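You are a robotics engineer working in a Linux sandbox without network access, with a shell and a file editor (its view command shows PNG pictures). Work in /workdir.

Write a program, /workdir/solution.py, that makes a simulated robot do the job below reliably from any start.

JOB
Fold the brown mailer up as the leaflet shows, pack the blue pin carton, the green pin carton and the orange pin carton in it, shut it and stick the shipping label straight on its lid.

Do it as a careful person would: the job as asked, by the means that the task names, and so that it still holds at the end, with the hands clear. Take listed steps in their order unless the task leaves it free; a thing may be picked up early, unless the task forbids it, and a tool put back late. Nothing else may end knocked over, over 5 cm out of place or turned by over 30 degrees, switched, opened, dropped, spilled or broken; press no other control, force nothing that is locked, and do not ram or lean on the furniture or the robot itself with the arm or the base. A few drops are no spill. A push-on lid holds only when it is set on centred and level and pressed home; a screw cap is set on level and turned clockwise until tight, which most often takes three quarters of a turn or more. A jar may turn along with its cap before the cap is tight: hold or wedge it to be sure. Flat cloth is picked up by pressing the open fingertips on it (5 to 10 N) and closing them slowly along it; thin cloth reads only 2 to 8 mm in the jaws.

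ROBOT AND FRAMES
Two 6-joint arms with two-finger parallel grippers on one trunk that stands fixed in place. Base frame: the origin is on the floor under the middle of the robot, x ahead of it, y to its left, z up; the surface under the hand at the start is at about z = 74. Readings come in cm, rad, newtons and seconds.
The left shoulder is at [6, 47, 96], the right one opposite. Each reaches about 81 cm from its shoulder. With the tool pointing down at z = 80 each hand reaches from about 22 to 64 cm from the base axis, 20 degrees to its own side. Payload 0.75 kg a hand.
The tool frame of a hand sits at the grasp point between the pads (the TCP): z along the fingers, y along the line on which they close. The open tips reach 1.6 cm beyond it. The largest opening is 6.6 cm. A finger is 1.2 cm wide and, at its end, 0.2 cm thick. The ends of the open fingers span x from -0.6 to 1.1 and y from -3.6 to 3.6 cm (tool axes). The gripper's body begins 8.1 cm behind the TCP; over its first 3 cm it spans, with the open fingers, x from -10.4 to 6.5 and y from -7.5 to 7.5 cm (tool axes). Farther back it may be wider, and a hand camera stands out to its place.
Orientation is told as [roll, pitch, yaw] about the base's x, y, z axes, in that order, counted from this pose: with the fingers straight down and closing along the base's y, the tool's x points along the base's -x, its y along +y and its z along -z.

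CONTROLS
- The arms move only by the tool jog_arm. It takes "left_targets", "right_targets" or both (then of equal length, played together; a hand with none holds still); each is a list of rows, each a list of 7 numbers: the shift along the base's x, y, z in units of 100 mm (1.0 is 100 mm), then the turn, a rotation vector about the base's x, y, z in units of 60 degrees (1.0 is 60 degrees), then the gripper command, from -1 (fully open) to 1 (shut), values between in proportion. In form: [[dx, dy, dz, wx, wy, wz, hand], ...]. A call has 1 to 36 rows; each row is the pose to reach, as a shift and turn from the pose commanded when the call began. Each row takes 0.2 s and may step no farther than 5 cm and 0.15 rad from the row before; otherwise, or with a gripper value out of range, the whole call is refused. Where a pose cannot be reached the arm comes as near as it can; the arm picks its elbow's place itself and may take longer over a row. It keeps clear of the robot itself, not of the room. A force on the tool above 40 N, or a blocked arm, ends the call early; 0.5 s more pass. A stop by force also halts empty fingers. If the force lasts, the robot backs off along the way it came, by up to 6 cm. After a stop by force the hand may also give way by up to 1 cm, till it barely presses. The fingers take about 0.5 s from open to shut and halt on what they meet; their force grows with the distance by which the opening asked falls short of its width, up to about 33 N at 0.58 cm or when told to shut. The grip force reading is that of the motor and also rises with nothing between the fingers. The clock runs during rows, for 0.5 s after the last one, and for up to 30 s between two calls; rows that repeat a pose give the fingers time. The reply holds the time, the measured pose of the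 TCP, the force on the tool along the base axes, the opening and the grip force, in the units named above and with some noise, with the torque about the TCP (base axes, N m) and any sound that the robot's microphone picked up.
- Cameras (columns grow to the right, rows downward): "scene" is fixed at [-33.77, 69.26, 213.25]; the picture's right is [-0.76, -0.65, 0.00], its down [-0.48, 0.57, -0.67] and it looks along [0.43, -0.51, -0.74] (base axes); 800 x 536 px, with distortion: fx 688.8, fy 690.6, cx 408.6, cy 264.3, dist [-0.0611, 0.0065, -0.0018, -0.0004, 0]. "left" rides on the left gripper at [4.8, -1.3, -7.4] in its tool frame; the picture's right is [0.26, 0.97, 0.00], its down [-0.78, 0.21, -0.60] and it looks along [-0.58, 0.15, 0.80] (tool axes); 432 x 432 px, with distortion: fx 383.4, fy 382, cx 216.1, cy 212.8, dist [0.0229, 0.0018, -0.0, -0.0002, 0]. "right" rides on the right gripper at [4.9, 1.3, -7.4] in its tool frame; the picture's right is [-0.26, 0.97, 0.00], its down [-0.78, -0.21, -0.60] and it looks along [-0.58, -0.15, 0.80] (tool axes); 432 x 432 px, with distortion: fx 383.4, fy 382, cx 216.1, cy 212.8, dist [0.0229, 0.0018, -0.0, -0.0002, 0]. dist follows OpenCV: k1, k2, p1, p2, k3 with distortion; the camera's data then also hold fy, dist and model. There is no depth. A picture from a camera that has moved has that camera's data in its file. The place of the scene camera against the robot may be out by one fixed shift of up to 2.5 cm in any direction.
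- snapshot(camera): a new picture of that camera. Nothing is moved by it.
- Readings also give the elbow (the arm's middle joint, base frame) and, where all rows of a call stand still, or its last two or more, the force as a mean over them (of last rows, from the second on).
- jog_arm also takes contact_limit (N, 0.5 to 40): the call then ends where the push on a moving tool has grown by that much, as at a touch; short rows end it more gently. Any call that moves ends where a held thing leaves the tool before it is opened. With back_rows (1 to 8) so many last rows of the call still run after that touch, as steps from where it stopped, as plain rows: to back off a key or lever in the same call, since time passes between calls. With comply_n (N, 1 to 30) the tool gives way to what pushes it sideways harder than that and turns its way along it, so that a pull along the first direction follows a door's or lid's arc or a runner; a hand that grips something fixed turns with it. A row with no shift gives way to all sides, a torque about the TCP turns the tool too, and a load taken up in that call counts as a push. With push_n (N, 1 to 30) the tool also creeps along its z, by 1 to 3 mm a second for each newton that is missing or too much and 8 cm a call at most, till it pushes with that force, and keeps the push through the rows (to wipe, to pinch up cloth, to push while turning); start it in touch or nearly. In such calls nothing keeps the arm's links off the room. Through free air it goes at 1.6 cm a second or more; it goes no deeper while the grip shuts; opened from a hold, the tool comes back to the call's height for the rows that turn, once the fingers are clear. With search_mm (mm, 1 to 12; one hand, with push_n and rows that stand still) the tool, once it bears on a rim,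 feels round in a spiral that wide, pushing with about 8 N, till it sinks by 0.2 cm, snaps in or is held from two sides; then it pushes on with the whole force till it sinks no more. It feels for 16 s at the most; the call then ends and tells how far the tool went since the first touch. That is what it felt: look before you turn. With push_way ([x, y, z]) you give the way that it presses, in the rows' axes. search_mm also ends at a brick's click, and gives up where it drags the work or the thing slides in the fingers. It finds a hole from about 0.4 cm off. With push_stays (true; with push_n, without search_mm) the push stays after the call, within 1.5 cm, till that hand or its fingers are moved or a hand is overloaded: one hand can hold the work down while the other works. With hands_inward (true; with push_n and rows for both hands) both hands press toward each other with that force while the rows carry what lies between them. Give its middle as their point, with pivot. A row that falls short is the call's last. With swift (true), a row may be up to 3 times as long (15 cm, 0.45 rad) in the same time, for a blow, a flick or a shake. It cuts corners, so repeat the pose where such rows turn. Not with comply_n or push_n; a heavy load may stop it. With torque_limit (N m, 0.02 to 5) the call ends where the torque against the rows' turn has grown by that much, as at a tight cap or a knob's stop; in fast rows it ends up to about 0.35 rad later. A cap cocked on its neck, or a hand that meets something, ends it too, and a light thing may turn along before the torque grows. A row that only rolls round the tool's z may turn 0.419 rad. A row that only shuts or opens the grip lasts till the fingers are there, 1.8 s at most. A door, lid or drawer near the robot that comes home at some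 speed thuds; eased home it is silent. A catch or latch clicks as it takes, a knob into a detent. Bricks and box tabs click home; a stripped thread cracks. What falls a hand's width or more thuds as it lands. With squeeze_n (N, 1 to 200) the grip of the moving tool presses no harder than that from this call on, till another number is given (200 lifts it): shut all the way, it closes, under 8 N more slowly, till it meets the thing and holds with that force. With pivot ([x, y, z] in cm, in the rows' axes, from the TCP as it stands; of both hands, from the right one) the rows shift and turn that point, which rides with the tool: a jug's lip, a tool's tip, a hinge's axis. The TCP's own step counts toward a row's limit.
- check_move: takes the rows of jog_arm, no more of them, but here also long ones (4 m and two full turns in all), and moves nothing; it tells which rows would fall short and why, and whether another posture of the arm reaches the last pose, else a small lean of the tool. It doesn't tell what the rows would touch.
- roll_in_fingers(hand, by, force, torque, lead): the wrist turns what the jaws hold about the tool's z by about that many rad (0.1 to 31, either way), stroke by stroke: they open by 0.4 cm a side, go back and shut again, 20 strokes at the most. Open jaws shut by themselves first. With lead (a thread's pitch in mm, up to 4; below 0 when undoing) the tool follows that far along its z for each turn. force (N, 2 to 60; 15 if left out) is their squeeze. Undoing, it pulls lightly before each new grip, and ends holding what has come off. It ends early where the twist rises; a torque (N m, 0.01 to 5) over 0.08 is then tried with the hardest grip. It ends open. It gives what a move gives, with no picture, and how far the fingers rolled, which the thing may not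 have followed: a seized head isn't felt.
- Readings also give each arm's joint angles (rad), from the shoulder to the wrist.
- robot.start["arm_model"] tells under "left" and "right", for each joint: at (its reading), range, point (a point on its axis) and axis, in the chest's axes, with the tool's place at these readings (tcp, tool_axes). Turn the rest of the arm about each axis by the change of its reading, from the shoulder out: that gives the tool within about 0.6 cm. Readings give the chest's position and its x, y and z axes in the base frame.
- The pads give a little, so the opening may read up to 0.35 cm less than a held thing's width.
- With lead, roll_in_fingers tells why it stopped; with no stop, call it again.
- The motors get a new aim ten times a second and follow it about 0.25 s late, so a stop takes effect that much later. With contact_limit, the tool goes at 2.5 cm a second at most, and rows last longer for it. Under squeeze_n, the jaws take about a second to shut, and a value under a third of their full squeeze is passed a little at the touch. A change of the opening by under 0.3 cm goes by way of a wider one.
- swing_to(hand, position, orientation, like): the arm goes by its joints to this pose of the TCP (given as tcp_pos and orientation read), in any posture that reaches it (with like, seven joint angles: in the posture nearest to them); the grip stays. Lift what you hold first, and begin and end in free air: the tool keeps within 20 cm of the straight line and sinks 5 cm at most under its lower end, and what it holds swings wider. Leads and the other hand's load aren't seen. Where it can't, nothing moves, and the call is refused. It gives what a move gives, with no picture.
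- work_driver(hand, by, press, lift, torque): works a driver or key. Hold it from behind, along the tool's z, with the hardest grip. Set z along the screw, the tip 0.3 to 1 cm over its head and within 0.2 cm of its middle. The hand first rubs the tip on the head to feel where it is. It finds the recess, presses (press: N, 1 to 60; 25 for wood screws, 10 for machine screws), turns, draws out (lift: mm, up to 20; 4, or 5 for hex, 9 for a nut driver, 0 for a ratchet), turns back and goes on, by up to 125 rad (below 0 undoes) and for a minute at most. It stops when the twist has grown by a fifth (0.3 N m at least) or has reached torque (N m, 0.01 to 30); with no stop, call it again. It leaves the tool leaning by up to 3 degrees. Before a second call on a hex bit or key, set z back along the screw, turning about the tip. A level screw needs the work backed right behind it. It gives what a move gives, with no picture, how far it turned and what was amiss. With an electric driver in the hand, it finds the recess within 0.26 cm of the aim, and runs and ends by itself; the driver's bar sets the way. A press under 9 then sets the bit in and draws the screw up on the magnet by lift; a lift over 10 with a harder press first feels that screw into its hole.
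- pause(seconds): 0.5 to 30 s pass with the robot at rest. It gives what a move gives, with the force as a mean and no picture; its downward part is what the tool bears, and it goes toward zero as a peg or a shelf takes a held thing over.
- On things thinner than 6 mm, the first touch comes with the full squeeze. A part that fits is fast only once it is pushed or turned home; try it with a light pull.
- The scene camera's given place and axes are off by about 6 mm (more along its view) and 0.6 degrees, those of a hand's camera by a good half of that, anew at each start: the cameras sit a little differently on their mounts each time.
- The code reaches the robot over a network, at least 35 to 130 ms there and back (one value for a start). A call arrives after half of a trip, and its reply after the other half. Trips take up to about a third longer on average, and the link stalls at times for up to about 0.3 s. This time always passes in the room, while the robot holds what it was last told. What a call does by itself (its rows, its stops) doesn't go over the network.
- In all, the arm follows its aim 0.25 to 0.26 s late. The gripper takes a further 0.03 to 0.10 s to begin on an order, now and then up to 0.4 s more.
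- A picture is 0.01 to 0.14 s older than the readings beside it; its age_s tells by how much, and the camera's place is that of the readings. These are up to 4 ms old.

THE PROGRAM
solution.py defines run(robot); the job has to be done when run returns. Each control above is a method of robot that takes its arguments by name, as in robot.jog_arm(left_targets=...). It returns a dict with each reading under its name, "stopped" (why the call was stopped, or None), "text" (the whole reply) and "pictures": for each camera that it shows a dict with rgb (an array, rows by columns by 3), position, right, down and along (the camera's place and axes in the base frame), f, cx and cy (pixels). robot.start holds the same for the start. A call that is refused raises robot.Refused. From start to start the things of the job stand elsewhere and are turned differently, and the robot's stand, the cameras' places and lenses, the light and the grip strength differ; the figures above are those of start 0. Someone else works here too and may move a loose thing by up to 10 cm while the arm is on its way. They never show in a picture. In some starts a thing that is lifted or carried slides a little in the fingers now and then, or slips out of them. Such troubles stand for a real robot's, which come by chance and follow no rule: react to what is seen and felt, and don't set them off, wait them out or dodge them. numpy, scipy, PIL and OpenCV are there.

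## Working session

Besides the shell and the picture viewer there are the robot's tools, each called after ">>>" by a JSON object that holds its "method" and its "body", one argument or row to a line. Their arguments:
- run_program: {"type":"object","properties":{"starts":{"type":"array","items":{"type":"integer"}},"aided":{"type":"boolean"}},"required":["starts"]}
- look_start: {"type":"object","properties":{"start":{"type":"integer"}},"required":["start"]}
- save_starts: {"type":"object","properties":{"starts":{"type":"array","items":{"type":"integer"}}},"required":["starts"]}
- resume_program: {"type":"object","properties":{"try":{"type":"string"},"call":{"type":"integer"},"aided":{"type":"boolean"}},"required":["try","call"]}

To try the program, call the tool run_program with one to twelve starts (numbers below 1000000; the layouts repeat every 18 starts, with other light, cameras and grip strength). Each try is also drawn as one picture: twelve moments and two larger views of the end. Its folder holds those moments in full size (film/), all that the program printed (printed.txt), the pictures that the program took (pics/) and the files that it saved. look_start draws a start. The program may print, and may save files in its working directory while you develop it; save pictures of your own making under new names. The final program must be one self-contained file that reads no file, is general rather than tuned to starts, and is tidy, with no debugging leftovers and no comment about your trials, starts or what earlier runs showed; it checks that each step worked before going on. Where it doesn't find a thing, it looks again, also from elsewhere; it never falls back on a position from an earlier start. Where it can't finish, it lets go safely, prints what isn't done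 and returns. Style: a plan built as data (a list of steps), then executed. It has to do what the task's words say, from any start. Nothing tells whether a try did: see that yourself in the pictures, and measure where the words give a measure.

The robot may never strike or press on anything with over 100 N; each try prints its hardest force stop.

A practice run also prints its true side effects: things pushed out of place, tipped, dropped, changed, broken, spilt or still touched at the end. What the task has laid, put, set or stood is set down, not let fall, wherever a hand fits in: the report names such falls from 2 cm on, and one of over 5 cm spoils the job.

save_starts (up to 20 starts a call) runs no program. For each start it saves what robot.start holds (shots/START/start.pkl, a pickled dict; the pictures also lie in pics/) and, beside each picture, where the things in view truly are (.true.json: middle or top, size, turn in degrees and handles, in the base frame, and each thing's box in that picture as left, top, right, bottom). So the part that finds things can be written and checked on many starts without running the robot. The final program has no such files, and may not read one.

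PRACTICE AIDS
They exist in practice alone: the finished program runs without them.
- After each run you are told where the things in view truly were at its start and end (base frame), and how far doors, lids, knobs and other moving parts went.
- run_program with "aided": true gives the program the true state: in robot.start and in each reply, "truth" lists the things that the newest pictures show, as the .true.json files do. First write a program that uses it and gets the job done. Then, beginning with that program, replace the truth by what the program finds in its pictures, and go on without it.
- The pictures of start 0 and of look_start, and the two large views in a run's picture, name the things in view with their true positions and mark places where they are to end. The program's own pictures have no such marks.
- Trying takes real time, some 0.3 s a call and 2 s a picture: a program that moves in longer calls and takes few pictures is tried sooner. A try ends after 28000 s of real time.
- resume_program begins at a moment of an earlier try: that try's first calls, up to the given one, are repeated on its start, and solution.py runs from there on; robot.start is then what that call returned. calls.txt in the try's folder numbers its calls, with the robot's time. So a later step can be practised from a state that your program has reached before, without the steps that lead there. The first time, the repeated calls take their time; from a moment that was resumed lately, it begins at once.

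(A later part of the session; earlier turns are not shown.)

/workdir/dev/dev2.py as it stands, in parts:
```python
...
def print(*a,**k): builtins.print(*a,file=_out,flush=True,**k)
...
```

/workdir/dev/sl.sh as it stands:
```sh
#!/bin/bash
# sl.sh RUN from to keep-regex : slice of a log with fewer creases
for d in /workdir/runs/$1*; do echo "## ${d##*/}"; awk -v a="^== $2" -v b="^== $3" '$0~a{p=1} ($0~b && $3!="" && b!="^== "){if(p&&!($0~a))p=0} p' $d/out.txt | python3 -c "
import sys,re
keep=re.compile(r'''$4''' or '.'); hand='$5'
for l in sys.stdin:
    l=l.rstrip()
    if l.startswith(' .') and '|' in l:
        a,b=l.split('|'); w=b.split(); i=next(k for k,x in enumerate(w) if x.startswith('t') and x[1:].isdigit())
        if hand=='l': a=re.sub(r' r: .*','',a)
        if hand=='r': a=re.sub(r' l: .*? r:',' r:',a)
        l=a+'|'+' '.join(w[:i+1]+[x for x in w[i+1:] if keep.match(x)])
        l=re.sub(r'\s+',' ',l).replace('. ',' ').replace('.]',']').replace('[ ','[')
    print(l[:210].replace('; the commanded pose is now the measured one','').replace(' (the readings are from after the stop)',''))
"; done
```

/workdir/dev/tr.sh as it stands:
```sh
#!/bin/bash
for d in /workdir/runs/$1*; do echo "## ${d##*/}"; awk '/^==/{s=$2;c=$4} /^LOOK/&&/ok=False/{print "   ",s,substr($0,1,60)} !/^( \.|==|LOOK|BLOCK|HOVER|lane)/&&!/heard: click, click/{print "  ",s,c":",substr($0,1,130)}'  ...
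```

```bash
cd /workdir/dev; for s in 20 21 23 24 26; do ./sl.sh 088_start$s start_wings shut_lid 'Lw|Rw|lid|back' | grep -vE "start_wings:7(2[0-9]|3[0-2]) " | cut -c1-170; done
```

```text
## 088_start20
== start_wings call 369 t 624.4
 .[372] start_wings:734 l: e[-0.2 0.1 -0.4] F[-3 4 0] w0.18 r: e[0.1 0 0.1] F[-1 -2 0] w0.18 |[39.9 1.9] y-4 t0 back~88 Lw=68 Rw=70
 .[373] start_wings:735 l: e[-0 0.1 -0.3] F[3 -3 -1] w4.47 r: e[0.1 -0.1 -0.1] F[3 3 -1] w4.52 |[39.9 2 ] y-4 t0 back~88 Lw=32 Rw=34
LOOK 29 [376] lr ok=True flaw=0.025 m=411 sh=0.87 e[-0.44  0.32] y0.7 Lbe=90-8 Lfe=90-12 Lt=81-6 Rfe=90-12 Ri=96+5 Rt=84-13
== fold_wings call 376 t 636.4
 .[377] fold_wings:753 l: e[-0 0.2 -0.2] F[-5 1 1] w0.4 r: e[0.3 -0.2 0.1] F[-4 -1 0] w0.3 |[39.9 2 ] y-4 t0 back~88 Lw=32 Rw=34
 .[378] fold_wings:754 l: e[2.3 3 -0.5] F[5 10 -1] w2.57 r: e[2.3 -2.9 -0.3] F[-2 -15 -0] w2.57 |[40 2] y-3 t0 back~88 lid=-7 Lw=84 Rw=88
 .[379] fold_wings:755 l: e[2.7 3.4 -0.5] F[4 13 -1] w0.31 r: e[2.8 -3.3 -0.5] F[3 -13 -1] w0.42 |[40 2.1] y-3 t0 back~88 lid=-8 Lw=91 Rw=103
 .[380] fold_wings:757 l: e[0.1 0.2 -0.2] F[-2 1 3] w3.58 r: e[0.3 -0.3 0.1] F[-3 -2 1] w3.6 |[39.8 2.6] y-3 t0 back~88 lid=8 Lw=119 Rw=98
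 .[381] fold_wings:759 l: e[0.1 0.2 -0.3] F[-3 0 -0] w1.59 r: e[0.2 -0.2 -0.3] F[1 1 -2] w1.6 |[39.8 2.6] y-3 t0 back~88 lid~8 Lw=65 Rw=62
fold wings: the wings have not folded over
 .[382] recover:919 l: e[0 -0.1 0.1] F[2 0 1] w4.1 r: e[0 0 0.1] F[-3 -1 -1] w4.1 |[39.8 2.6] y-3 t0 back~88 lid~8 Lw=65 Rw=62
 .[383] recover:920 l: e[-0.1 0.2 -0.5] F[0 -0 -2] w4.1 r: e[0.1 -0.1 -0.2] F[1 1 -2] w4.1 |[39.8 2.6] y-3 t0 back~88 lid~8 Lw=65 Rw=62
LOOK 30 [386] lr ok=True flaw=0.059 m=332 sh=0.78 e[-0.47  0.38] y1.0 Lbe=90-10 Lfe=90-12 Lt=81-5 Lw=65-32 Rfe=90-12 Ri=96+5 Rt=84-13 Rw=62-26
== fold_wings+ call 386 t 655.2
 .[387] fold_wings:753 l: e[0 0.2 -0.2] F[-6 1 1] w0.45 r: e[0.2 -0.1 0.1] F[-2 -1 -0] w0.4 |[39.8 2.6] y-3 t0 back~88 lid~8 Lw=65 Rw=62
 .[388] fold_wings:754 l: e[1.1 1.4 -0.2] F[6 0 -2] w2.67 r: e[0.1 -0.3 0.1] F[-1 -1 -2] w2.65 |[40.2 1.7] y-7 t0 back~88 Lw=90 Rw=148
 .[389] fold_wings:755 l: e[1.2 1.5 -0.4] F[6 6 -2] w0.27 r: e[0.3 -0.4 -0.1] F[3 -1 0] w0.82 |[40 1.2] y-6 t0 back=84 Lw=96 Rw=172
 .[390] fold_wings:757 l: e[0.2 0.2 -0.3] F[-4 1 2] w3.54 r: e[0.3 0 0.2] F[-4 -2 2] w3.54 |[39.6 0.6] y-4 t0 back~84 Lw=75 Rw=140
 .[391] fold_wings:759 l: e[0.1 0.1 -0.2] F[-5 -0 1] w1.59 r: e[0.2 -0.2 -0.1] F[1 0 -3] w1.51 |[39.6 0.6] y-4 t0 back~84 lid=-2 Lw=65 Rw=95
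fold wings: the wings have not folded over
 .[392] recover:919 l: e[0.1 -0.1 0 ] F[0 -1 1] w4.1 r: e[0 0 0.1] F[-4 0 -0] w4.0 |[39.6 0.6] y-4 t0 back~84 lid=-2 Lw=65 Rw=95
 .[393] recover:920 l: e[-0.1 0.2 -0.5] F[0 1 -2] w4.1 r: e[0.2 -0.2 -0.4] F[-0 1 -2] w4.0 |[39.6 0.6] y-4 t0 back~84 lid=-2 Lw=65 Rw=95
LOOK 31 [396] lr ok=True flaw=0.040 m=365 sh=0.81 e[-0.37  0.32] y0.4 Lfe=90-13 Lt=81-4 Lw=65-31 Rbe=90-11 Rfe=90-12 Ri=96+5 Rt=84-12 Rw=95-55
== fold_wings++ call 396 t 674.6
 .[397] fold_wings:753 l: e[0.1 0.2 -0.2] F[-6 1 0] w0.38 r: e[0.3 -0.2 0.1] F[-4 -1 1] w0.44 |[39.6 0.6] y-4 t0 back~84 lid~-2 Lw=65 Rw=95
 .[398] fold_wings:754 l: e[0.2 0.5 -0.5] F[4 -0 -3] w2.61 r: e[0.2 -0 0.2] F[-1 -2 -2] w2.65 |[39.6 0.6] y-4 t0 back~84 lid=-5 Lw=132 Rw=139
 .[399] fold_wings:755 l: e[0.3 0.6 -0.5] F[4 -0 -1] w0.55 r: e[0.2 -0.1 -0.1] F[1 0 0] w0.61 |[39.6 0.5] y-4 t0 back~84 lid=-2 Lw=172 Rw=172
 .[400] fold_wings:757 l: e[0 0.2 -0.1] F[-4 1 0] w3.54 r: e[0.4 -0.1 0.2] F[-3 -1 1] w3.54 |[39.6 0.5] y-4 t0 back~84 lid=-3 Lw=108 Rw=117
 .[401] fold_wings:761 l: e[0.4 0.3 0.2] F[4 -2 0] w3.5 r: e[0.4 -0.1 0.2] F[4 0 -1] w3.47 |[39.6 0.6] y-4 t0 back~84 lid~-3 Lw=108 Rw=115
 .[402] fold_wings:762 l: e[0 0.2 -0.3] F[-4 0 1] w1.51 r: e[0.3 -0.1 -0.1] F[0 0 -4] w1.6 |[39.6 0.6] y-4 t0 back~84 lid~-3 Lw=93 Rw=100
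LOOK 32 [405] lr ok=True flaw=0.045 m=421 sh=0.93 e[-0.43  0.33] y0.5 Lfe=90-14 Lt=81-5 Rfe=90-13 Rt=84-10
## 088_start21
== start_wings call 310 t 513.1
 .[313] start_wings:734 l: e[-0.3 -0 -0.2] F[-2 3 -0] w0.2 r: e[0.1 -0.2 -0.1] F[-2 -4 -0] w0.2 |[39.5 1.4] y-5 t0 back~91 lid~2 Lw=70 Rw=69
 .[314] start_wings:735 l: e[0.1 0 -0.1] F[3 -3 -2] w4.52 r: e[0.1 -0.1 -0.2] F[3 2 -2] w4.49 |[39.6 1.4] y-6 t0 back~91 lid~2 Lw=33 Rw=33
LOOK 26 [317] lr ok=True flaw=0.038 m=383 sh=0.88 e[0.05 0.14] y-0.5 Lfe=90-5 Lt=82-5 Rfe=90-12 Rt=82-7
== fold_wings call 317 t 525.6
 .[318] fold_wings:753 l: e[0.1 0.3 0.1] F[-5 1 2] w0.47 r: e[0.1 -0.4 -0.1] F[-4 -1 1] w0.27 |[39.6 1.4] y-6 t0 back~91 lid~2 Lw=33 Rw=33
 .[319] fold_wings:754 l: e[0.1 0.3 -0.5] F[5 -2 -3] w2.65 r: e[0.6 -1.1 -0.2] F[-0 -4 -3] w2.65 |[40 3.2] y-2 t0 back~91 Lw=152 Rw=88
 .[320] fold_wings:755 l: e[0.4 0.5 -0.5] F[3 0 1] w0.97 r: e[0.7 -0.8 -0.2] F[3 -2 -1] w0.16 |[40 3.7] y-1 t0 back~91 Lw=172 Rw=93
 .[321] fold_wings:757 l: e[-0 0.3 -0 ] F[-5 2 2] w3.63 r: e[0.3 -0.4 -0.3] F[-3 -2 0] w3.51 |[39.9 3.9] y-1 t0 back~91 lid=2 Lw=141 Rw=70
 .[322] fold_wings:759 l: e[-0 0.3 -0 ] F[-6 0 1] w1.52 r: e[0.1 -0.1 -0.3] F[4 1 -2] w1.56 |[39.9 3.9] y-1 t0 back~91 Lw=96 Rw=50
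fold wings: the wings have not folded over
 .[323] recover:919 l: e[-0.1 0 0.2] F[-4 0 1] w4.02 r: e[0.2 0 0.1] F[0 1 -0] w4.06 |[39.9 3.9] y-1 t0 back~91 Lw=96 Rw=50
 .[324] recover:920 l: e[-0.1 0.2 -0.4] F[-1 0 -2] w4.02 r: e[0.1 -0.3 -0.3] F[-1 -0 -3] w4.06 |[39.9 3.9] y-1 t0 back~91 Lw=96 Rw=50
LOOK 27 [327] lr ok=True flaw=0.059 m=269 sh=0.76 e[0.11 0.08] y-0.7 Lfe=90-7 Lt=82-7 Lw=96-58 Rfe=90-13 Rt=82-9 Rw=50-17
== fold_wings+ call 327 t 545.2
 .[328] fold_wings:753 l: e[-0.1 0.3 -0.2] F[-6 0 1] w0.31 r: e[0.2 -0.3 0.1] F[-4 -1 1] w0.35 |[39.9 3.9] y-1 t0 back~91 Lw=96 Rw=50
 .[329] fold_wings:754 l: e[0.2 0.4 -0.4] F[6 -0 -2] w2.61 r: e[0.2 -0.6 -0.2] F[-3 -4 1] w2.65 |[39.9 3.9] y-1 t0 back~91 lid=-2 Lw=135 Rw=133
 .[330] fold_wings:755 l: e[0.1 0.5 -0.4] F[4 -0 0] w0.55 r: e[0.3 -0.4 -0.3] F[4 1 1] w0.55 |[39.8 3.9] y0 t0 back~91 Lw=172 Rw=172
 .[331] fold_wings:757 l: e[0.1 0.3 -0.1] F[-5 1 1] w3.55 r: e[0.1 -0.3 0 ] F[-4 -2 1] w3.63 |[39.8 3.9] y0 t0 back~91 lid=-2 Lw=109 Rw=109
 .[332] fold_wings:761 l: e[0.4 0.4 0.1] F[5 -1 -1] w3.43 r: e[0.5 -0.4 0.2] F[5 3 -1] w3.31 |[39.8 3.9] y0 t0 back~91 lid~-2 Lw=107 Rw=112
 .[333] fold_wings:762 l: e[-0.1 0.1 -0.4] F[-2 -0 -2] w1.6 r: e[0 -0.3 -0.2] F[-1 -0 -2] w1.52 |[39.8 3.9] y0 t0 back~91 lid~-2 Lw=100 Rw=96
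LOOK 28 [336] lr ok=False flaw=0.091 m=413 sh=0.90 e[0.11 0.09] y-1.2 Lfe=90-7 Lt=82-7 Rfe=90-13 Rt=82-9
LOOK 29 [339] lrlr ok=True flaw=0.057 m=855 sh=0.91 e[0.06 0.16] y-1.1 Lfe=90-9 Lt=82-7 Rfe=90-14 Rt=82-9
## 088_start23
== start_wings call 321 t 536.4
 .[324] start_wings:734 l: e[0 -0 0] F[-0 2 -1] w0.2 r: e[0.1 0 0.1] F[-1 -3 0] w0.2 |[38.7 2.2] y-1 t0 back~89 lid~-2 Lw=69 Rw=68
 .[325] start_wings:735 l: e[-0.1 -0.1 -0.1] F[3 -2 -2] w4.54 r: e[0.2 0.1 -0.3] F[2 4 -1] w4.51 |[38.7 2.3] y0 t0 back~89 lid~-2 Lw=33 Rw=32
LOOK 31 [328] lr ok=True flaw=0.031 m=400 sh=0.89 e[-0.64 -0.01] y-0.4 Lfe=90-12 Lt=81-4 Rfe=90-7 Rt=81-10
== fold_wings call 328 t 549.2
 .[329] fold_wings:753 l: e[0.1 0.2 0 ] F[-4 2 1] w0.42 r: e[0.1 0 0.1] F[-2 -0 1] w0.44 |[38.7 2.3] y0 t0 back~89 lid~-2 Lw=33 Rw=32
 .[330] fold_wings:754 l: e[1 1.1 -0 ] F[4 2 -2] w2.58 r: e[0.1 -0.4 -0.2] F[-2 -2 -1] w2.7 |[39.2 0.8] y-5 t0 back~89 Lw=89 Rw=149
 .[331] fold_wings:755 l: e[0.8 1 -0.2] F[3 4 -1] w0.15 r: e[0.2 -0.3 -0.4] F[4 0 0] w0.94 |[39.2 0.2] y-6 t0 back~89 Lw=92 Rw=172
 .[332] fold_wings:757 l: e[0.1 0.2 0.1] F[-4 1 1] w3.52 r: e[-0.2 0.1 -0.1] F[-5 -2 2] w3.55 |[38.2 -0.8] y-1 t0 back~89 Lw=58 Rw=145
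 .[333] fold_wings:759 l: e[0.1 0.1 -0 ] F[1 -0 -1] w1.56 r: e[-0.1 0 -0.4] F[-0 -1 -2] w1.6 |[38.2 -0.8] y-1 t0 back~89 lid=-2 Lw=49 Rw=95
fold wings: the wings have not folded over
 .[334] recover:919 l: e[0 0 -0] F[3 -0 -1] w4.06 r: e[0.1 0 -0 ] F[2 2 -1] w4.1 |[38.2 -0.8] y-1 t0 back~89 lid=-2 Lw=49 Rw=95
 .[335] recover:920 l: e[0 0 -0.3] F[-0 -0 -1] w4.06 r: e[0 -0 -0.3] F[-0 1 -3] w4.1 |[38.2 -0.8] y-1 t0 back~89 lid=-2 Lw=49 Rw=95
LOOK 32 [338] lr ok=True flaw=0.044 m=365 sh=0.88 e[-0.51  0.16] y0.5 Lfe=90-10 Lt=81-8 Rbe=90-7 Rfe=90-10 Rt=81-11 Rw=95-59
== fold_wings+ call 338 t 568.5
 .[339] fold_wings:753 l: e[-0.1 -0 0.1] F[-4 0 1] w0.27 r: e[0.1 -0.2 -0 ] F[-3 -0 0] w0.41 |[38.2 -0.8] y-1 t0 back~89 lid~-2 Lw=49 Rw=95
 .[340] fold_wings:754 l: e[0 0.2 -0.2] F[2 -1 -1] w2.4 r: e[-0 -0.1 -0.3] F[2 0 -2] w2.65 |[38.3 -0.9] y-1 t0 back~89 lid=-2 Lw=137 Rw=138
 .[341] fold_wings:755 l: e[0.2 0.4 -0.3] F[5 0 -1] w0.58 r: e[0.1 -0 -0.3] F[4 0 -0] w0.61 |[38.2 -0.9] y-1 t0 back~89 Lw=172 Rw=172
 .[342] fold_wings:757 l: e[-0 0 0] F[-3 2 0] w3.54 r: e[0.1 -0 -0.1] F[-3 -1 1] w3.59 |[38.2 -0.9] y-1 t0 back~89 lid=-2 Lw=111 Rw=113
 .[343] fold_wings:761 l: e[0.5 0.2 0.1] F[4 -0 -0] w3.54 r: e[0.3 -0.2 0.1] F[5 2 -2] w3.42 |[38.2 -0.8] y-1 t0 back~89 lid~-2 Lw=110 Rw=111
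 .[344] fold_wings:762 l: e[0.1 0.2 -0.2] F[0 -1 -3] w1.55 r: e[0.1 -0 -0.2] F[-1 0 -2] w1.56 |[38.2 -0.9] y-1 t0 back~89 lid~-2 Lw=93 Rw=99
LOOK 33 [347] lr ok=False flaw=0.074 m=477 sh=0.92 e[-0.63  0.12] y0.0 Lfe=90-10 Lt=81-7 Rfe=90-10 Rt=81-11
LOOK 34 [350] lrlr ok=True flaw=0.049 m=893 sh=0.88 e[-0.66  0.06] y-0.1 Lfe=90-12 Lt=81-7 Rfe=90-10 Rt=81-11
## 088_start24
== start_wings call 294 t 494.4
 .[297] start_wings:734 l: e[-0 -0.1 -0 ] F[-4 4 3] w0.18 r: e[0.2 -0.1 -0 ] F[-2 -4 1] w0.18 |[40.3 2.8] y-2 t0 back~91 lid~3 Lw=69 Rw=69
 .[298] start_wings:735 l: e[0.1 -0.2 -0.1] F[3 -3 -2] w4.46 r: e[0.1 0.1 -0.1] F[3 3 -0] w4.46 |[40.3 2.8] y-2 t0 back~91 lid~3 Lw=32 Rw=33
LOOK 25 [301] lr ok=True flaw=0.021 m=433 sh=0.88 e[-0.29 -0.37] y-1.0 Lfe=90-8 Lt=82-7 Rfe=90-12 Ri=97+5 Rt=82-13
== fold_wings call 301 t 505.9
 .[302] fold_wings:753 l: e[0.1 -0.1 -0 ] F[-4 0 1] w0.32 r: e[0.1 0 0 ] F[-2 -0 0] w0.4 |[40.3 2.8] y-2 t0 back~91 lid~3 Lw=32 Rw=33
 .[303] fold_wings:754 l: e[2.3 2.8 -0.4] F[5 11 -1] w2.63 r: e[2.2 -2.9 -0.4] F[-0 -13 0] w2.56 |[40.4 2.9] y-2 t0 back~91 lid=-8 Lw=87 Rw=88
 .[304] fold_wings:755 l: e[2.6 3.4 -0.5] F[5 13 -2] w0.54 r: e[2.7 -3.2 -0.7] F[4 -14 -2] w0.43 |[40.5 2.9] y-1 t0 back~91 lid=-9 Lw=99 Rw=103
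 .[305] fold_wings:757 l: e[0 -0.1 -0 ] F[-5 3 1] w3.56 r: e[0.4 -0.4 -0.1] F[-3 -2 2] w3.56 |[39.5 4.2] y-4 t0 back~91 lid=4 Lw=128 Rw=87
 .[306] fold_wings:761 l: e[0.7 0.3 0.3] F[4 0 1] w3.28 r: e[0.5 -0.2 0 ] F[4 1 -2] w3.46 |[39.5 4.2] y-4 t0 back~91 lid~4 Lw=130 Rw=88
 .[307] fold_wings:762 l: e[-0 0 -0.3] F[-1 -0 -2] w1.58 r: e[-0.1 -0 -0.3] F[-0 -0 -2] w1.55 |[39.5 4.2] y-4 t0 back~91 lid~4 Lw=80 Rw=80
LOOK 26 [310] lr ok=True flaw=0.045 m=299 sh=0.83 e[-0.45 -0.5 ] y-0.2 Lfe=90-8 Lo=90+4 Lt=82-9 Lw=80+7 Rfe=90-12 Rt=82-12
fold wings: the right wing crease stands at 82 degrees
 .[311] recover:919 l: e[0 0 0] F[-0 -0 -1] w6.59 r: e[-0 0.1 0 ] F[0 1 0] w6.59 |[39.5 4.2] y-4 t0 back~91 lid~4 Lw=80 Rw=80
 .[312] recover:920 l: e[0 0 0] F[-0 0 -2] w6.59 r: e[-0 0.1 -0.1] F[0 -1 -2] w6.59 |[39.5 4.2] y-4 t0 back~91 lid=14 Lw=80 Rw=80
LOOK 27 [315] lr ok=True flaw=0.041 m=368 sh=0.88 e[-0.42 -0.47] y-0.2 Lfe=90-7 Lt=82-12 Rfe=90-12 Rt=82-9
== fold_wings+ call 315 t 530.0
 .[316] fold_wings:753 l: e[0.1 0 -0.1] F[-4 0 2] w0.32 r: e[0.1 -0 -0 ] F[0 1 2] w0.32 |[39.5 4.2] y-4 t0 back~91 lid~14 Lw=80 Rw=80
 .[317] fold_wings:754 l: e[0.3 0.4 -0.3] F[5 1 -2] w2.63 r: e[0.3 -0.5 -0.3] F[3 -2 -2] w2.63 |[39.5 4.2] y-4 t0 back~91 lid=13 Lw=134 Rw=132
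 .[318] fold_wings:755 l: e[0.3 0.4 -0.2] F[4 1 -1] w0.58 r: e[0.3 -0.4 -0.4] F[3 0 -1] w0.58 |[39.3 4.2] y-4 t0 back~91 lid=14 Lw=172 Rw=172
 .[319] fold_wings:757 l: e[0.1 0.1 -0.1] F[-3 2 0] w3.56 r: e[0 -0 -0] F[-4 -2 2] w3.6 |[39.2 4.2] y-4 t0 back~91 lid=12 Lw=111 Rw=112
 .[320] fold_wings:761 l: e[0.5 0.2 0.1] F[3 -0 -0] w3.49 r: e[0.6 -0.3 0.1] F[4 2 0] w3.31 |[39.2 4.2] y-4 t0 back~91 lid~12 Lw=110 Rw=113
 .[321] fold_wings:762 l: e[0.1 -0 -0.2] F[-2 -0 -2] w1.51 r: e[0 -0 -0.4] F[-1 1 -3] w1.58 |[39.2 4.2] y-4 t0 back~91 lid~12 Lw=94 Rw=94
LOOK 28 [324] lr ok=True flaw=0.046 m=461 sh=0.90 e[-0.31 -0.44] y-0.2 Lfe=90-8 Lt=82-11 Rfe=90-13 Rt=82-9
## 088_start26
== start_wings call 356 t 570.0
 .[359] start_wings:734 l: e[-0.2 0.2 -0.3] F[-1 2 -1] w0.19 r: e[-0.2 0.1 -0.2] F[-2 -4 -1] w0.19 |[39.8 1.9] y0 t0 back~88 lid~-2 Lw=70 Rw=68
 .[360] start_wings:735 l: e[-0 0.2 -0.4] F[2 -3 -2] w4.49 r: e[-0.1 0.1 -0.1] F[2 4 -1] w4.51 |[39.8 1.9] y1 t0 back~88 lid~-2 Lw=33 Rw=32
LOOK 32 [363] lr ok=True flaw=0.039 m=395 sh=0.90 e[-0.36 -0.33] y-0.2 Lbe=90-7 Lfe=90-12 Lt=83-7 Rfe=90-11 Rt=82-7
== fold_wings call 363 t 582.4
 .[364] fold_wings:753 l: e[0.1 0.3 -0.1] F[-5 1 1] w0.44 r: e[-0 0 0] F[-5 -1 1] w0.42 |[39.8 1.9] y1 t0 back~88 lid~-2 Lw=33 Rw=32
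 .[365] fold_wings:754 l: e[0.2 0.7 -0.4] F[1 3 -2] w2.36 r: e[0.1 -0.3 -0.3] F[2 -1 -2] w2.62 |[39.8 1.9] y1 t0 back~88 Lw=135 Rw=132
 .[366] fold_wings:755 l: e[0.3 0.7 -0.5] F[4 -0 -0] w0.56 r: e[0.2 -0.4 -0.3] F[6 0 -0] w0.54 |[39.7 1.9] y0 t0 back~88 Lw=172 Rw=172
 .[367] fold_wings:757 l: e[0.1 0.3 -0.2] F[-4 1 1] w3.59 r: e[-0 0 0.1] F[-3 -1 1] w3.59 |[39.7 1.9] y0 t0 back~88 Lw=110 Rw=110
 .[368] fold_wings:761 l: e[0.6 0.5 -0.1] F[5 0 -1] w3.33 r: e[0 0 0] F[4 1 -2] w3.47 |[39.6 1.9] y0 t0 back~88 Lw=110 Rw=109
 .[369] fold_wings:762 l: e[-0 0.3 -0.5] F[0 0 -3] w1.58 r: e[-0 -0 -0.3] F[-0 0 -2] w1.51 |[39.6 1.9] y1 t0 back~88 Lw=94 Rw=94
LOOK 33 [372] lr ok=False flaw=0.108 m=439 sh=0.92 e[-0.28 -0.29] y-0.3 Lfe=90-12 Lt=83-7 Rfe=90-12 Rt=82-8
LOOK 34 [375] lrlr ok=True flaw=0.069 m=908 sh=0.89 e[-0.34 -0.32] y-0.4 Lbe=90-6 Lfe=90-12 Lt=83-7 Rfe=90-12 Rt=82-7
```

```bash
cd /workdir/dev; ./tr.sh 088_start29 | cut -c1-120; grep -n "^==" ../runs/088_start29/out.txt | sed -n 12,40p | tr '\n' ' '; echo; ./sl.sh 088_start29 roll_side_right lock_side 'R[oti]|back|front' r | head -24
```

```text
## 088_start29
   squeeze_flaps 60: squeeze flaps: the left flap has not come up
   roll_side_right 182:    ! 188 ['stopped in row 2 (right hand): the held thing left the tool; the commanded pose is no
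   flatten_top_right 192:    ! 201 ['stopped in row 4 (right hand): the held thing left the tool; the commanded pose is 
   lock_side_right 202: lock side: the right wall has not clicked home
   lock_side_right+ 256: lock side: the right wall has not clicked home
   roll_side_left 361:    ! 367 ['stopped in row 2 (left hand): the held thing left the tool; the commanded pose is now 
   fold_wings 448: fold wings: the wings have not folded over
    fold_wings+ LOOK 35 [467] lr ok=False flaw=0.067 m=329 sh=0.86 e[-0.01 -
127:== fold_ear_right_front call 164 t 237.9 134:== raise_side_right call 171 t 257.4 139:== square_walls_right call 175 t 267.6 145:== roll_side_right call 182 t 279.9 156:== flatten_top_right call 192 t 299.7 167:== lock_side_right call 202 t 318.9 201:== square_walls_right+ call 235 t 367.7 204:== roll_side_right+ call 238 t 370.1 214:== flatten_top_right+ call 247 t 386.6 224:== lock_side_right+ call 256 t 402.7 258:== square_walls_right++ call 289 t 451.9 263:== roll_side_right++ call 295 t 457.1 273:== flatten_top_right++ call 304 t 473.8 283:== lock_side_right++ call 313 t 490.2 296:== shift_tray_38_0_0 call 325 t 507.3 298:== release_wall call 326 t 510.2 301:== take_wall_right call 328 t 514.1 306:== shift_tray_42_-2_25 call 334 t 521.2 312:== fold_ear_left_back call 340 t 527.2 319:== fold_ear_left_front call 347 t 549.8 326:== raise_side_left call 354 t 569.0 331:== square_walls_left call 358 t 579.5 334:== roll_side_left call 361 t 583.0 345:== flatten_top_left call 371 t 602.9 355:== lock_side_left call 380 t 619.0 366:== shift_tray_37.5_2.5_0 call 390 t 634.3 368:== release_wall2 call 391 t 637.2 371:== pack_carton call 393 t 641.1 381:== pack_carton2 call 406 t 662.1 
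## 088_start29
== roll_side_right call 182 t 279.9
 .[183] roll_side:611 r: e[-0.1 0.2 0 ] F[4 2 -1] w1.04 |[42.1 8.4] y0 t0 front=86 back=91 Ro~84 Ri=23
 .[184] roll_side:612 r: e[0.2 -0.3 -0.2] F[-1 -2 -3] w6.59 |[42.2 8.5] y0 t0 front=86 back~91 Ro=90 Ri=24
 .[185] roll_side:614 r: e[0.4 -0.3 0 ] F[-2 -4 3] w5.68 |[42.2 8.5] y0 t0 front=86 back~91 Ro=90 Rt=10 Ri=51
 .[186] roll_side:614 r: e[0.1 -0.1 0.2] F[-3 -5 2] w5.38 |[42.2 8.5] y0 t0 front=86 back~91 Ro=90 Rt=13 Ri=77
 .[187] roll_side:614 r: e[0.2 -0 0.3] F[-1 -3 2] w3.74 |[42.3 8.6] y1 t0 front=86 back=89 Ro=89 Rt=7 Ri=118
   ! 188 ['stopped in row 2 (right hand): the held thing left the tool']
 .[189] roll_side:614 r: e[-0 0.3 0.3] F[-2 -2 -1] w1.86 |[42.5 8.8] y1 t0 front=87 back=89 Ro=90 Rt=14 Ri=139
 .[190] roll_side:616 r: e[-1 0.5 -0.5] F[-5 -7 2] w1.61 |[42.5 8.8] y1 t0 front=87 back=89 Ro=90 Rt=21 Ri=137
 .[191] roll_side:617 r: e[-1.3 0.3 -0.8] F[-7 -6 25] w0.81 |[42.5 8.8] y1 t0 front=87 back=89 Ro=90 Rt=60 Ri=120
 .[192] roll_side:620 r: e[-0.7 0.8 0.1] F[3 8 -3] w2.44 |[42.6 8.8] y1 t0 front=87 back=89 Ro=90 Rt=42 Ri=125
== flatten_top_right call 192 t 299.7
 .[193] flatten_top:648 r: e[-0.4 0.6 0.7] F[-2 -5 2] w4.8 |[42.4 8.8] y0 t0 front=87 back~89 Ro=90 Rt=30 Ri=79
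 .[194] flatten_top:649 r: e[-0.2 0.5 1.4] F[-3 -6 24] w4.68 |[42.4 8.8] y0 t0 front=87 back~89 Ro=90 Rt=30 Ri=79
 .[195] flatten_top:651 r: e[-1.6 0.2 -1.9] F[2 2 -1] w4.81 |[42.4 8.8] y0 t0 front=87 back~89 Ro=82 Rt=30 Ri=79
 .[196] flatten_top:651 r: e[-0.5 0.2 -0.7] F[4 -0 16] w4.97 |[42.4 8.8] y0 t0 front=87 back~89 Ro=82 Rt=32 Ri=92
 .[197] flatten_top:651 r: e[-0.1 0.3 -0.3] F[2 -4 20] w5.02 |[42.4 8.8] y0 t0 front=87 back~89 Ro=83 Rt=29 Ri=96
 .[198] flatten_top:651 r: e[-0.1 0.3 -0.2] F[2 -1 21] w4.93 |[42.4 8.8] y0 t0 front=87 back~89 Ro=84 Rt=23 Ri=105
 .[199] flatten_top:651 r: e[0 -0.3 0 ] F[2 -5 9] w5.02 |[42.3 8.7] y0 t0 front=87 back~89 Ro=89 Rt=23 Ri=127
 .[200] flatten_top:652 r: e[-2.4 1 -1.9] F[-5 -1 -10] w5.11 |[42.3 8.7] y-1 t1 front=87 back~89 Ro=90 Rt=12 Ri=140
   ! 201 ['stopped in row 4 (right hand): the held thing left the tool']
 .[202] flatten_top:653 r: e[-0.3 0.3 -0.2] F[3 3 -2] w4.82 |[42.5 8.8] y0 t0 front=86 back~89 Ro=90 Rt=22 Ri=81
== roll_side_right+ call 238 t 370.1
```

```bash
cd /workdir/dev; for d in ../runs/088_start*; do echo -n "${d##*/}: "; grep -E "flatten_top:6[0-9]+" $d/out.txt | awk '{print $0}' | python3 -c "
import sys,re
o=[]
for l in sys.stdin:
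    n=re.search(r'flatten_top:(\d+)',l).group(1)
    if n in('647','648'):
        e=re.findall(r'([lr]): e\[([^\]]*)\] F\[([^\]]*)\]',l)
        o.append((n,[(h,' '.join(a.split()),b.split()[2]) for h,a,b in e if float(b.split()[2])<99]))
print(len(o))
" ; done | head -3; grep -n "flatten_top:" ../runs/088_start21/out.txt | head -9 | cut -c1-150; for s in 18 27 30; do ./sl.sh 088_start$s square_walls_right roll_side 'back|front' r | head -9 | cut -c1-150; done
```

```text
088_start18: 3
088_start20: 3
088_start21: 2
140: .[173] flatten_top:648 l: e[ 0.1  0.2 -0.1] F[ 2. -2. 15.] w0.2 r: e[-0.2  0.2  0.1] F[-2. -6.  1.] w4.84 | [42.3  7.3] y1 t0 front=85 back~90 Li
141: .[174] flatten_top:649 l: e[ 0.1  0.3 -0.1] F[ 2. -1. 16.] w0.2 r: e[-0.4  0.3 -0. ] F[-4. -8. 17.] w4.95 | [42.3  7.3] y1 t0 front=85 back~90 Li
142: .[175] flatten_top:651 l: e[ 0.1  0.3 -0.1] F[ 1. -1. 17.] w0.2 r: e[-0.1  0.1 -0.1] F[ 2. -1. 10.] w4.91 | [42.3  7.3] y1 t0 front=85 back~90 Li
143: .[176] flatten_top:651 l: e[ 0.1  0.3 -0.1] F[ 2. -0. 16.] w0.2 r: e[-0.1  0.2 -0.4] F[ 4. -5. 22.] w5.07 | [42.3  7.3] y1 t0 front=85 back~90 Li
144: .[177] flatten_top:651 l: e[ 0.1  0.3 -0.1] F[ 2. -2. 15.] w0.2 r: e[-0.   0.  -0.1] F[-1. -9. 25.] w5.03 | [42.3  7.3] y1 t0 front=85 back~90 Li
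145: .[178] flatten_top:651 l: e[ 0.1  0.3 -0.1] F[ 2. -2. 16.] w0.2 r: e[-0.  -0.1 -0.1] F[-1. -5. 26.] w5.07 | [42.3  7.4] y1 t0 front=85 back~90 Li
146: .[179] flatten_top:651 l: e[ 0.1  0.3 -0.1] F[ 1.  0. 17.] w0.2 r: e[0.1 0.1 0.1] F[6. 0. 6.] w4.99 | [42.3  7.4] y1 t0 front=85 back~90 Li~32 Lb
147: .[180] flatten_top:652 l: e[ 0.1  0.3 -0.1] F[ 1. -0. 16.] w0.2 r: e[-0.4  0.2 -0.3] F[ 0. -2. -2.] w4.88 | [42.3  7.4] y1 t0 front=85 back~90 Li
148: .[181] flatten_top:653 l: e[ 0.1  0.3 -0.1] F[ 2.  1. 17.] w0.2 r: e[ 0.2 -0.   0. ] F[ 3.  0. -1.] w4.91 | [42.3  7.4] y2 t0 front=85 back~90 Li
## 088_start18
== square_walls_right call 162 t 263.0
 .[163] square_walls:566 r: e[0 0.2 -0.2] F[3 2 0] w4.0 |[41.8 2.3] y0 t0 front=84 back=74
LOOK 10 [165] r ok=False flaw=0.080 m=121 sh=0.74 e[ 0.64 -0.39] y-0.3 back=74+0 front=84+0 Lbe=-17-14
LOOK 11 [167] rr ok=True flaw=0.013 m=276 sh=0.85 e[ 0.59 -0.4 ] y-0.3 back=74+0 front=84+0 Lbe=-17-14
 .[168] square_walls:572 r: e[-0.1 -0.2 0.1] F[1 -1 1] w0.0 |[41.8 2.3] y0 t0 front=84 back=74
 .[169] square_walls:573 r: e[0.2 -0.3 -0.1] F[4 1 -1] w0.0 |[41.8 2.3] y0 t0 front=84 back=92
LOOK 12 [171] r ok=True flaw=0.007 m=146 sh=0.92 e[ 0.68 -0.31] y-0.4 back=92+0 front=84-0 Lbe=-17-14
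== square_walls_right+ call 222 t 362.4
## 088_start27
== square_walls_right call 124 t 202.0
 .[125] square_walls:566 r: e[0.1 0.1 -0.1] F[3 3 -1] w4.0 |[41.9 1.4] y0 t0 front=85 back=73
LOOK 9 [127] r ok=True flaw=0.005 m=136 sh=0.94 e[0.59 0.59] y0.8 back=73-0 front=85+0
 .[128] square_walls:572 r: e[0.2 -0.2 -0 ] F[0 1 2] w0.0 |[41.9 1.4] y0 t0 front=85 back=73
 .[129] square_walls:573 r: e[0.2 -0.3 -0.4] F[5 1 -2] w0.0 |[41.9 1.4] y0 t0 front=85 back=92
LOOK 10 [131] r ok=True flaw=0.009 m=165 sh=0.93 e[0.65 0.61] y0.7 back=92+0 front=86+0
== square_walls_right+ call 182 t 294.4
 .[183] square_walls:566 r: e[0.3 -0.2 -0.2] F[4 2 0] w6.44 |[42.3 1.9] y1 t0 front=84 back=82
## 088_start30
== square_walls_right call 169 t 280.9
 .[170] square_walls:566 r: e[0 0.1 -0.2] F[3 2 1] w3.98 |[42.5 1.5] y0 t0 front=88 back=73
LOOK 13 [172] r ok=False flaw=0.131 m=114 sh=0.68 e[-0.07  0.28] y0.1 back=73+1 front=88-0
LOOK 14 [174] rr ok=True flaw=0.005 m=305 sh=0.88 e[0.03 0.33] y-0.1 back=73+1 front=88-0
 .[175] square_walls:572 r: e[-0.1 -0.3 0.1] F[0 -0 1] w0.0 |[42.5 1.5] y0 t0 front=88 back=73
 .[176] square_walls:573 r: e[0.4 -0.4 -0.3] F[6 0 -3] w0.0 |[42.5 1.5] y0 t0 front=88 back=88
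LOOK 15 [178] r ok=True flaw=0.003 m=129 sh=0.83 e[-0.06  0.39] y-0.1 back=88+2 front=88-0
 .[179] square_walls:577 l: e[0 0 -0] F[2 -2 17] w0.18 |[42.5 1.5] y0 t0 front=87 back=88
```

```bash
cd /workdir/dev; grep -E "flatten_top:(648|649)|^LOOK" ../runs/088_start29/out.txt | sed -n '/\[18[0-9]\]/,/\[306\]/p' | sed 's/ l: e[^|]* r:/ r:/; s/L[a-z]*[~=][-0-9]* //g' | cut -c1-190; for d in ../runs/088_start*; do echo -n "${d##*/}: "; python3 - $d <<'E'
import sys,re
o=[];hand=None
for l in open(sys.argv[1]+'/out.txt'):
    if l.startswith('== flatten_top'): hand=l.split('_')[2][0]
    m=re.search(r'flatten_top:(648|649)',l)
    if m:
        a,b=re.search(hand+r': e\[([^\]]*)\] F\[([^\]]*)\]',l).groups(); a=a.split(); o.append(f"{hand if m.group(1)=='648' else '>'}{a[1]},{a[2]}")
print(' '.join(o))
E
done
```

```text
LOOK 14 [182] r ok=True flaw=0.012 m=169 sh=0.95 e[0.21 0.05] y-0.0 back=91-0 front=86+0
 .[193] flatten_top:648 r: e[-0.4  0.6  0.7] F[-2. -5.  2.] w4.8 | [42.4  8.8] y0 t0 front=87 back~89 Ro=90 Rt=30 Ri=79 Rfe=90 Rbe=90
 .[194] flatten_top:649 r: e[-0.2  0.5  1.4] F[-3. -6. 24.] w4.68 | [42.4  8.8] y0 t0 front=87 back~89 Ro=90 Rt=30 Ri=79 Rfe=90 Rbe=90
LOOK 15 [235] r ok=True flaw=0.004 m=116 sh=0.81 e[ 0.17 -0.09] y0.7 back=89-1 front=86+0 Ri=81-4
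LOOK 16 [238] r ok=True flaw=0.006 m=121 sh=0.81 e[ 0.17 -0.08] y0.8 back=89-1 front=86+0
 .[248] flatten_top:648 r: e[-0.5  0.3  0.2] F[-2. -6.  1.] w4.76 | [42.1  8.5] y-1 t0 front=86 back~88 Ro=90 Rt=35 Ri=81 Rfe=90 Rbe=90
 .[249] flatten_top:649 r: e[-0.7  0.2 -0.6] F[ 1. -0.  9.] w4.84 | [42.1  8.5] y-1 t0 front=86 back~88 Ro=89 Rt=39 Ri=81 Rfe=89 Rbe=89
LOOK 17 [289] r ok=True flaw=0.024 m=95 sh=0.72 e[0.14 0.08] y0.0 back=87-1 front=86+0 Rt=73-40
LOOK 18 [292] r ok=True flaw=0.026 m=80 sh=0.66 e[0.01 0.09] y-0.3 back=87-1 front=86+2 Rt=73-48
LOOK 19 [295] r ok=True flaw=0.022 m=89 sh=0.68 e[-0.03 -0.09] y-0.3 back=87-2 front=85+2 Rt=73-49
 .[305] flatten_top:648 r: e[-0.3  0.3  0.1] F[-3. -7.  1.] w4.77 | [42.1  8.5] y0 t0 front=85 back~87 Ro=90 Rt=70 Ri=109 Rfe=90 Rbe=90
 .[306] flatten_top:649 r: e[-0.6 -0.  -0.6] F[-2. -2. 10.] w4.82 | [42.1  8.5] y0 t0 front=85 back~87 Ro=86 Rt=58 Ri=80 Rfe=89 Rbe=89
088_start18: r0.5,0.1 >0.4,-0.2 r0.2,-0.2 >0.3,-0.3 l-0.3,-0.2 >-0.3,0.1
088_start20: r0.4,-0.1 >0.5,-0.3 r0.3,-0.1 >0.3,-0.3 l-0.6,0.1 >-0.4,-0.2
088_start21: r0.2,0.1 >0.3,-0. l-0.2,-0. >-0.3,-0.1
088_start22: 
088_start23: r0.3,-0. >0.3,-0.2 l-0.2,-0.2 >-0.3,-0.1
088_start24: r0.2,-0.2 >0.3,-0.2 l-0.4,-0. >-0.4,-0.1
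088_start26: r0.4,-0. >0.3,-0.4 l-0.4,-0.2 >-0.4,-0.
088_start27: r0.5,-0.1 >0.5,-0.1 r0.,-0.2 >0.1,-0.1 l-0.3,0.2 >-0.3,-0.
088_start29: r0.6,0.7 >0.5,1.4 r0.3,0.2 >0.2,-0.6 r0.3,0.1 >-0.,-0.6 l-0.4,-0.1 >-0.4,0.
088_start30: 
```

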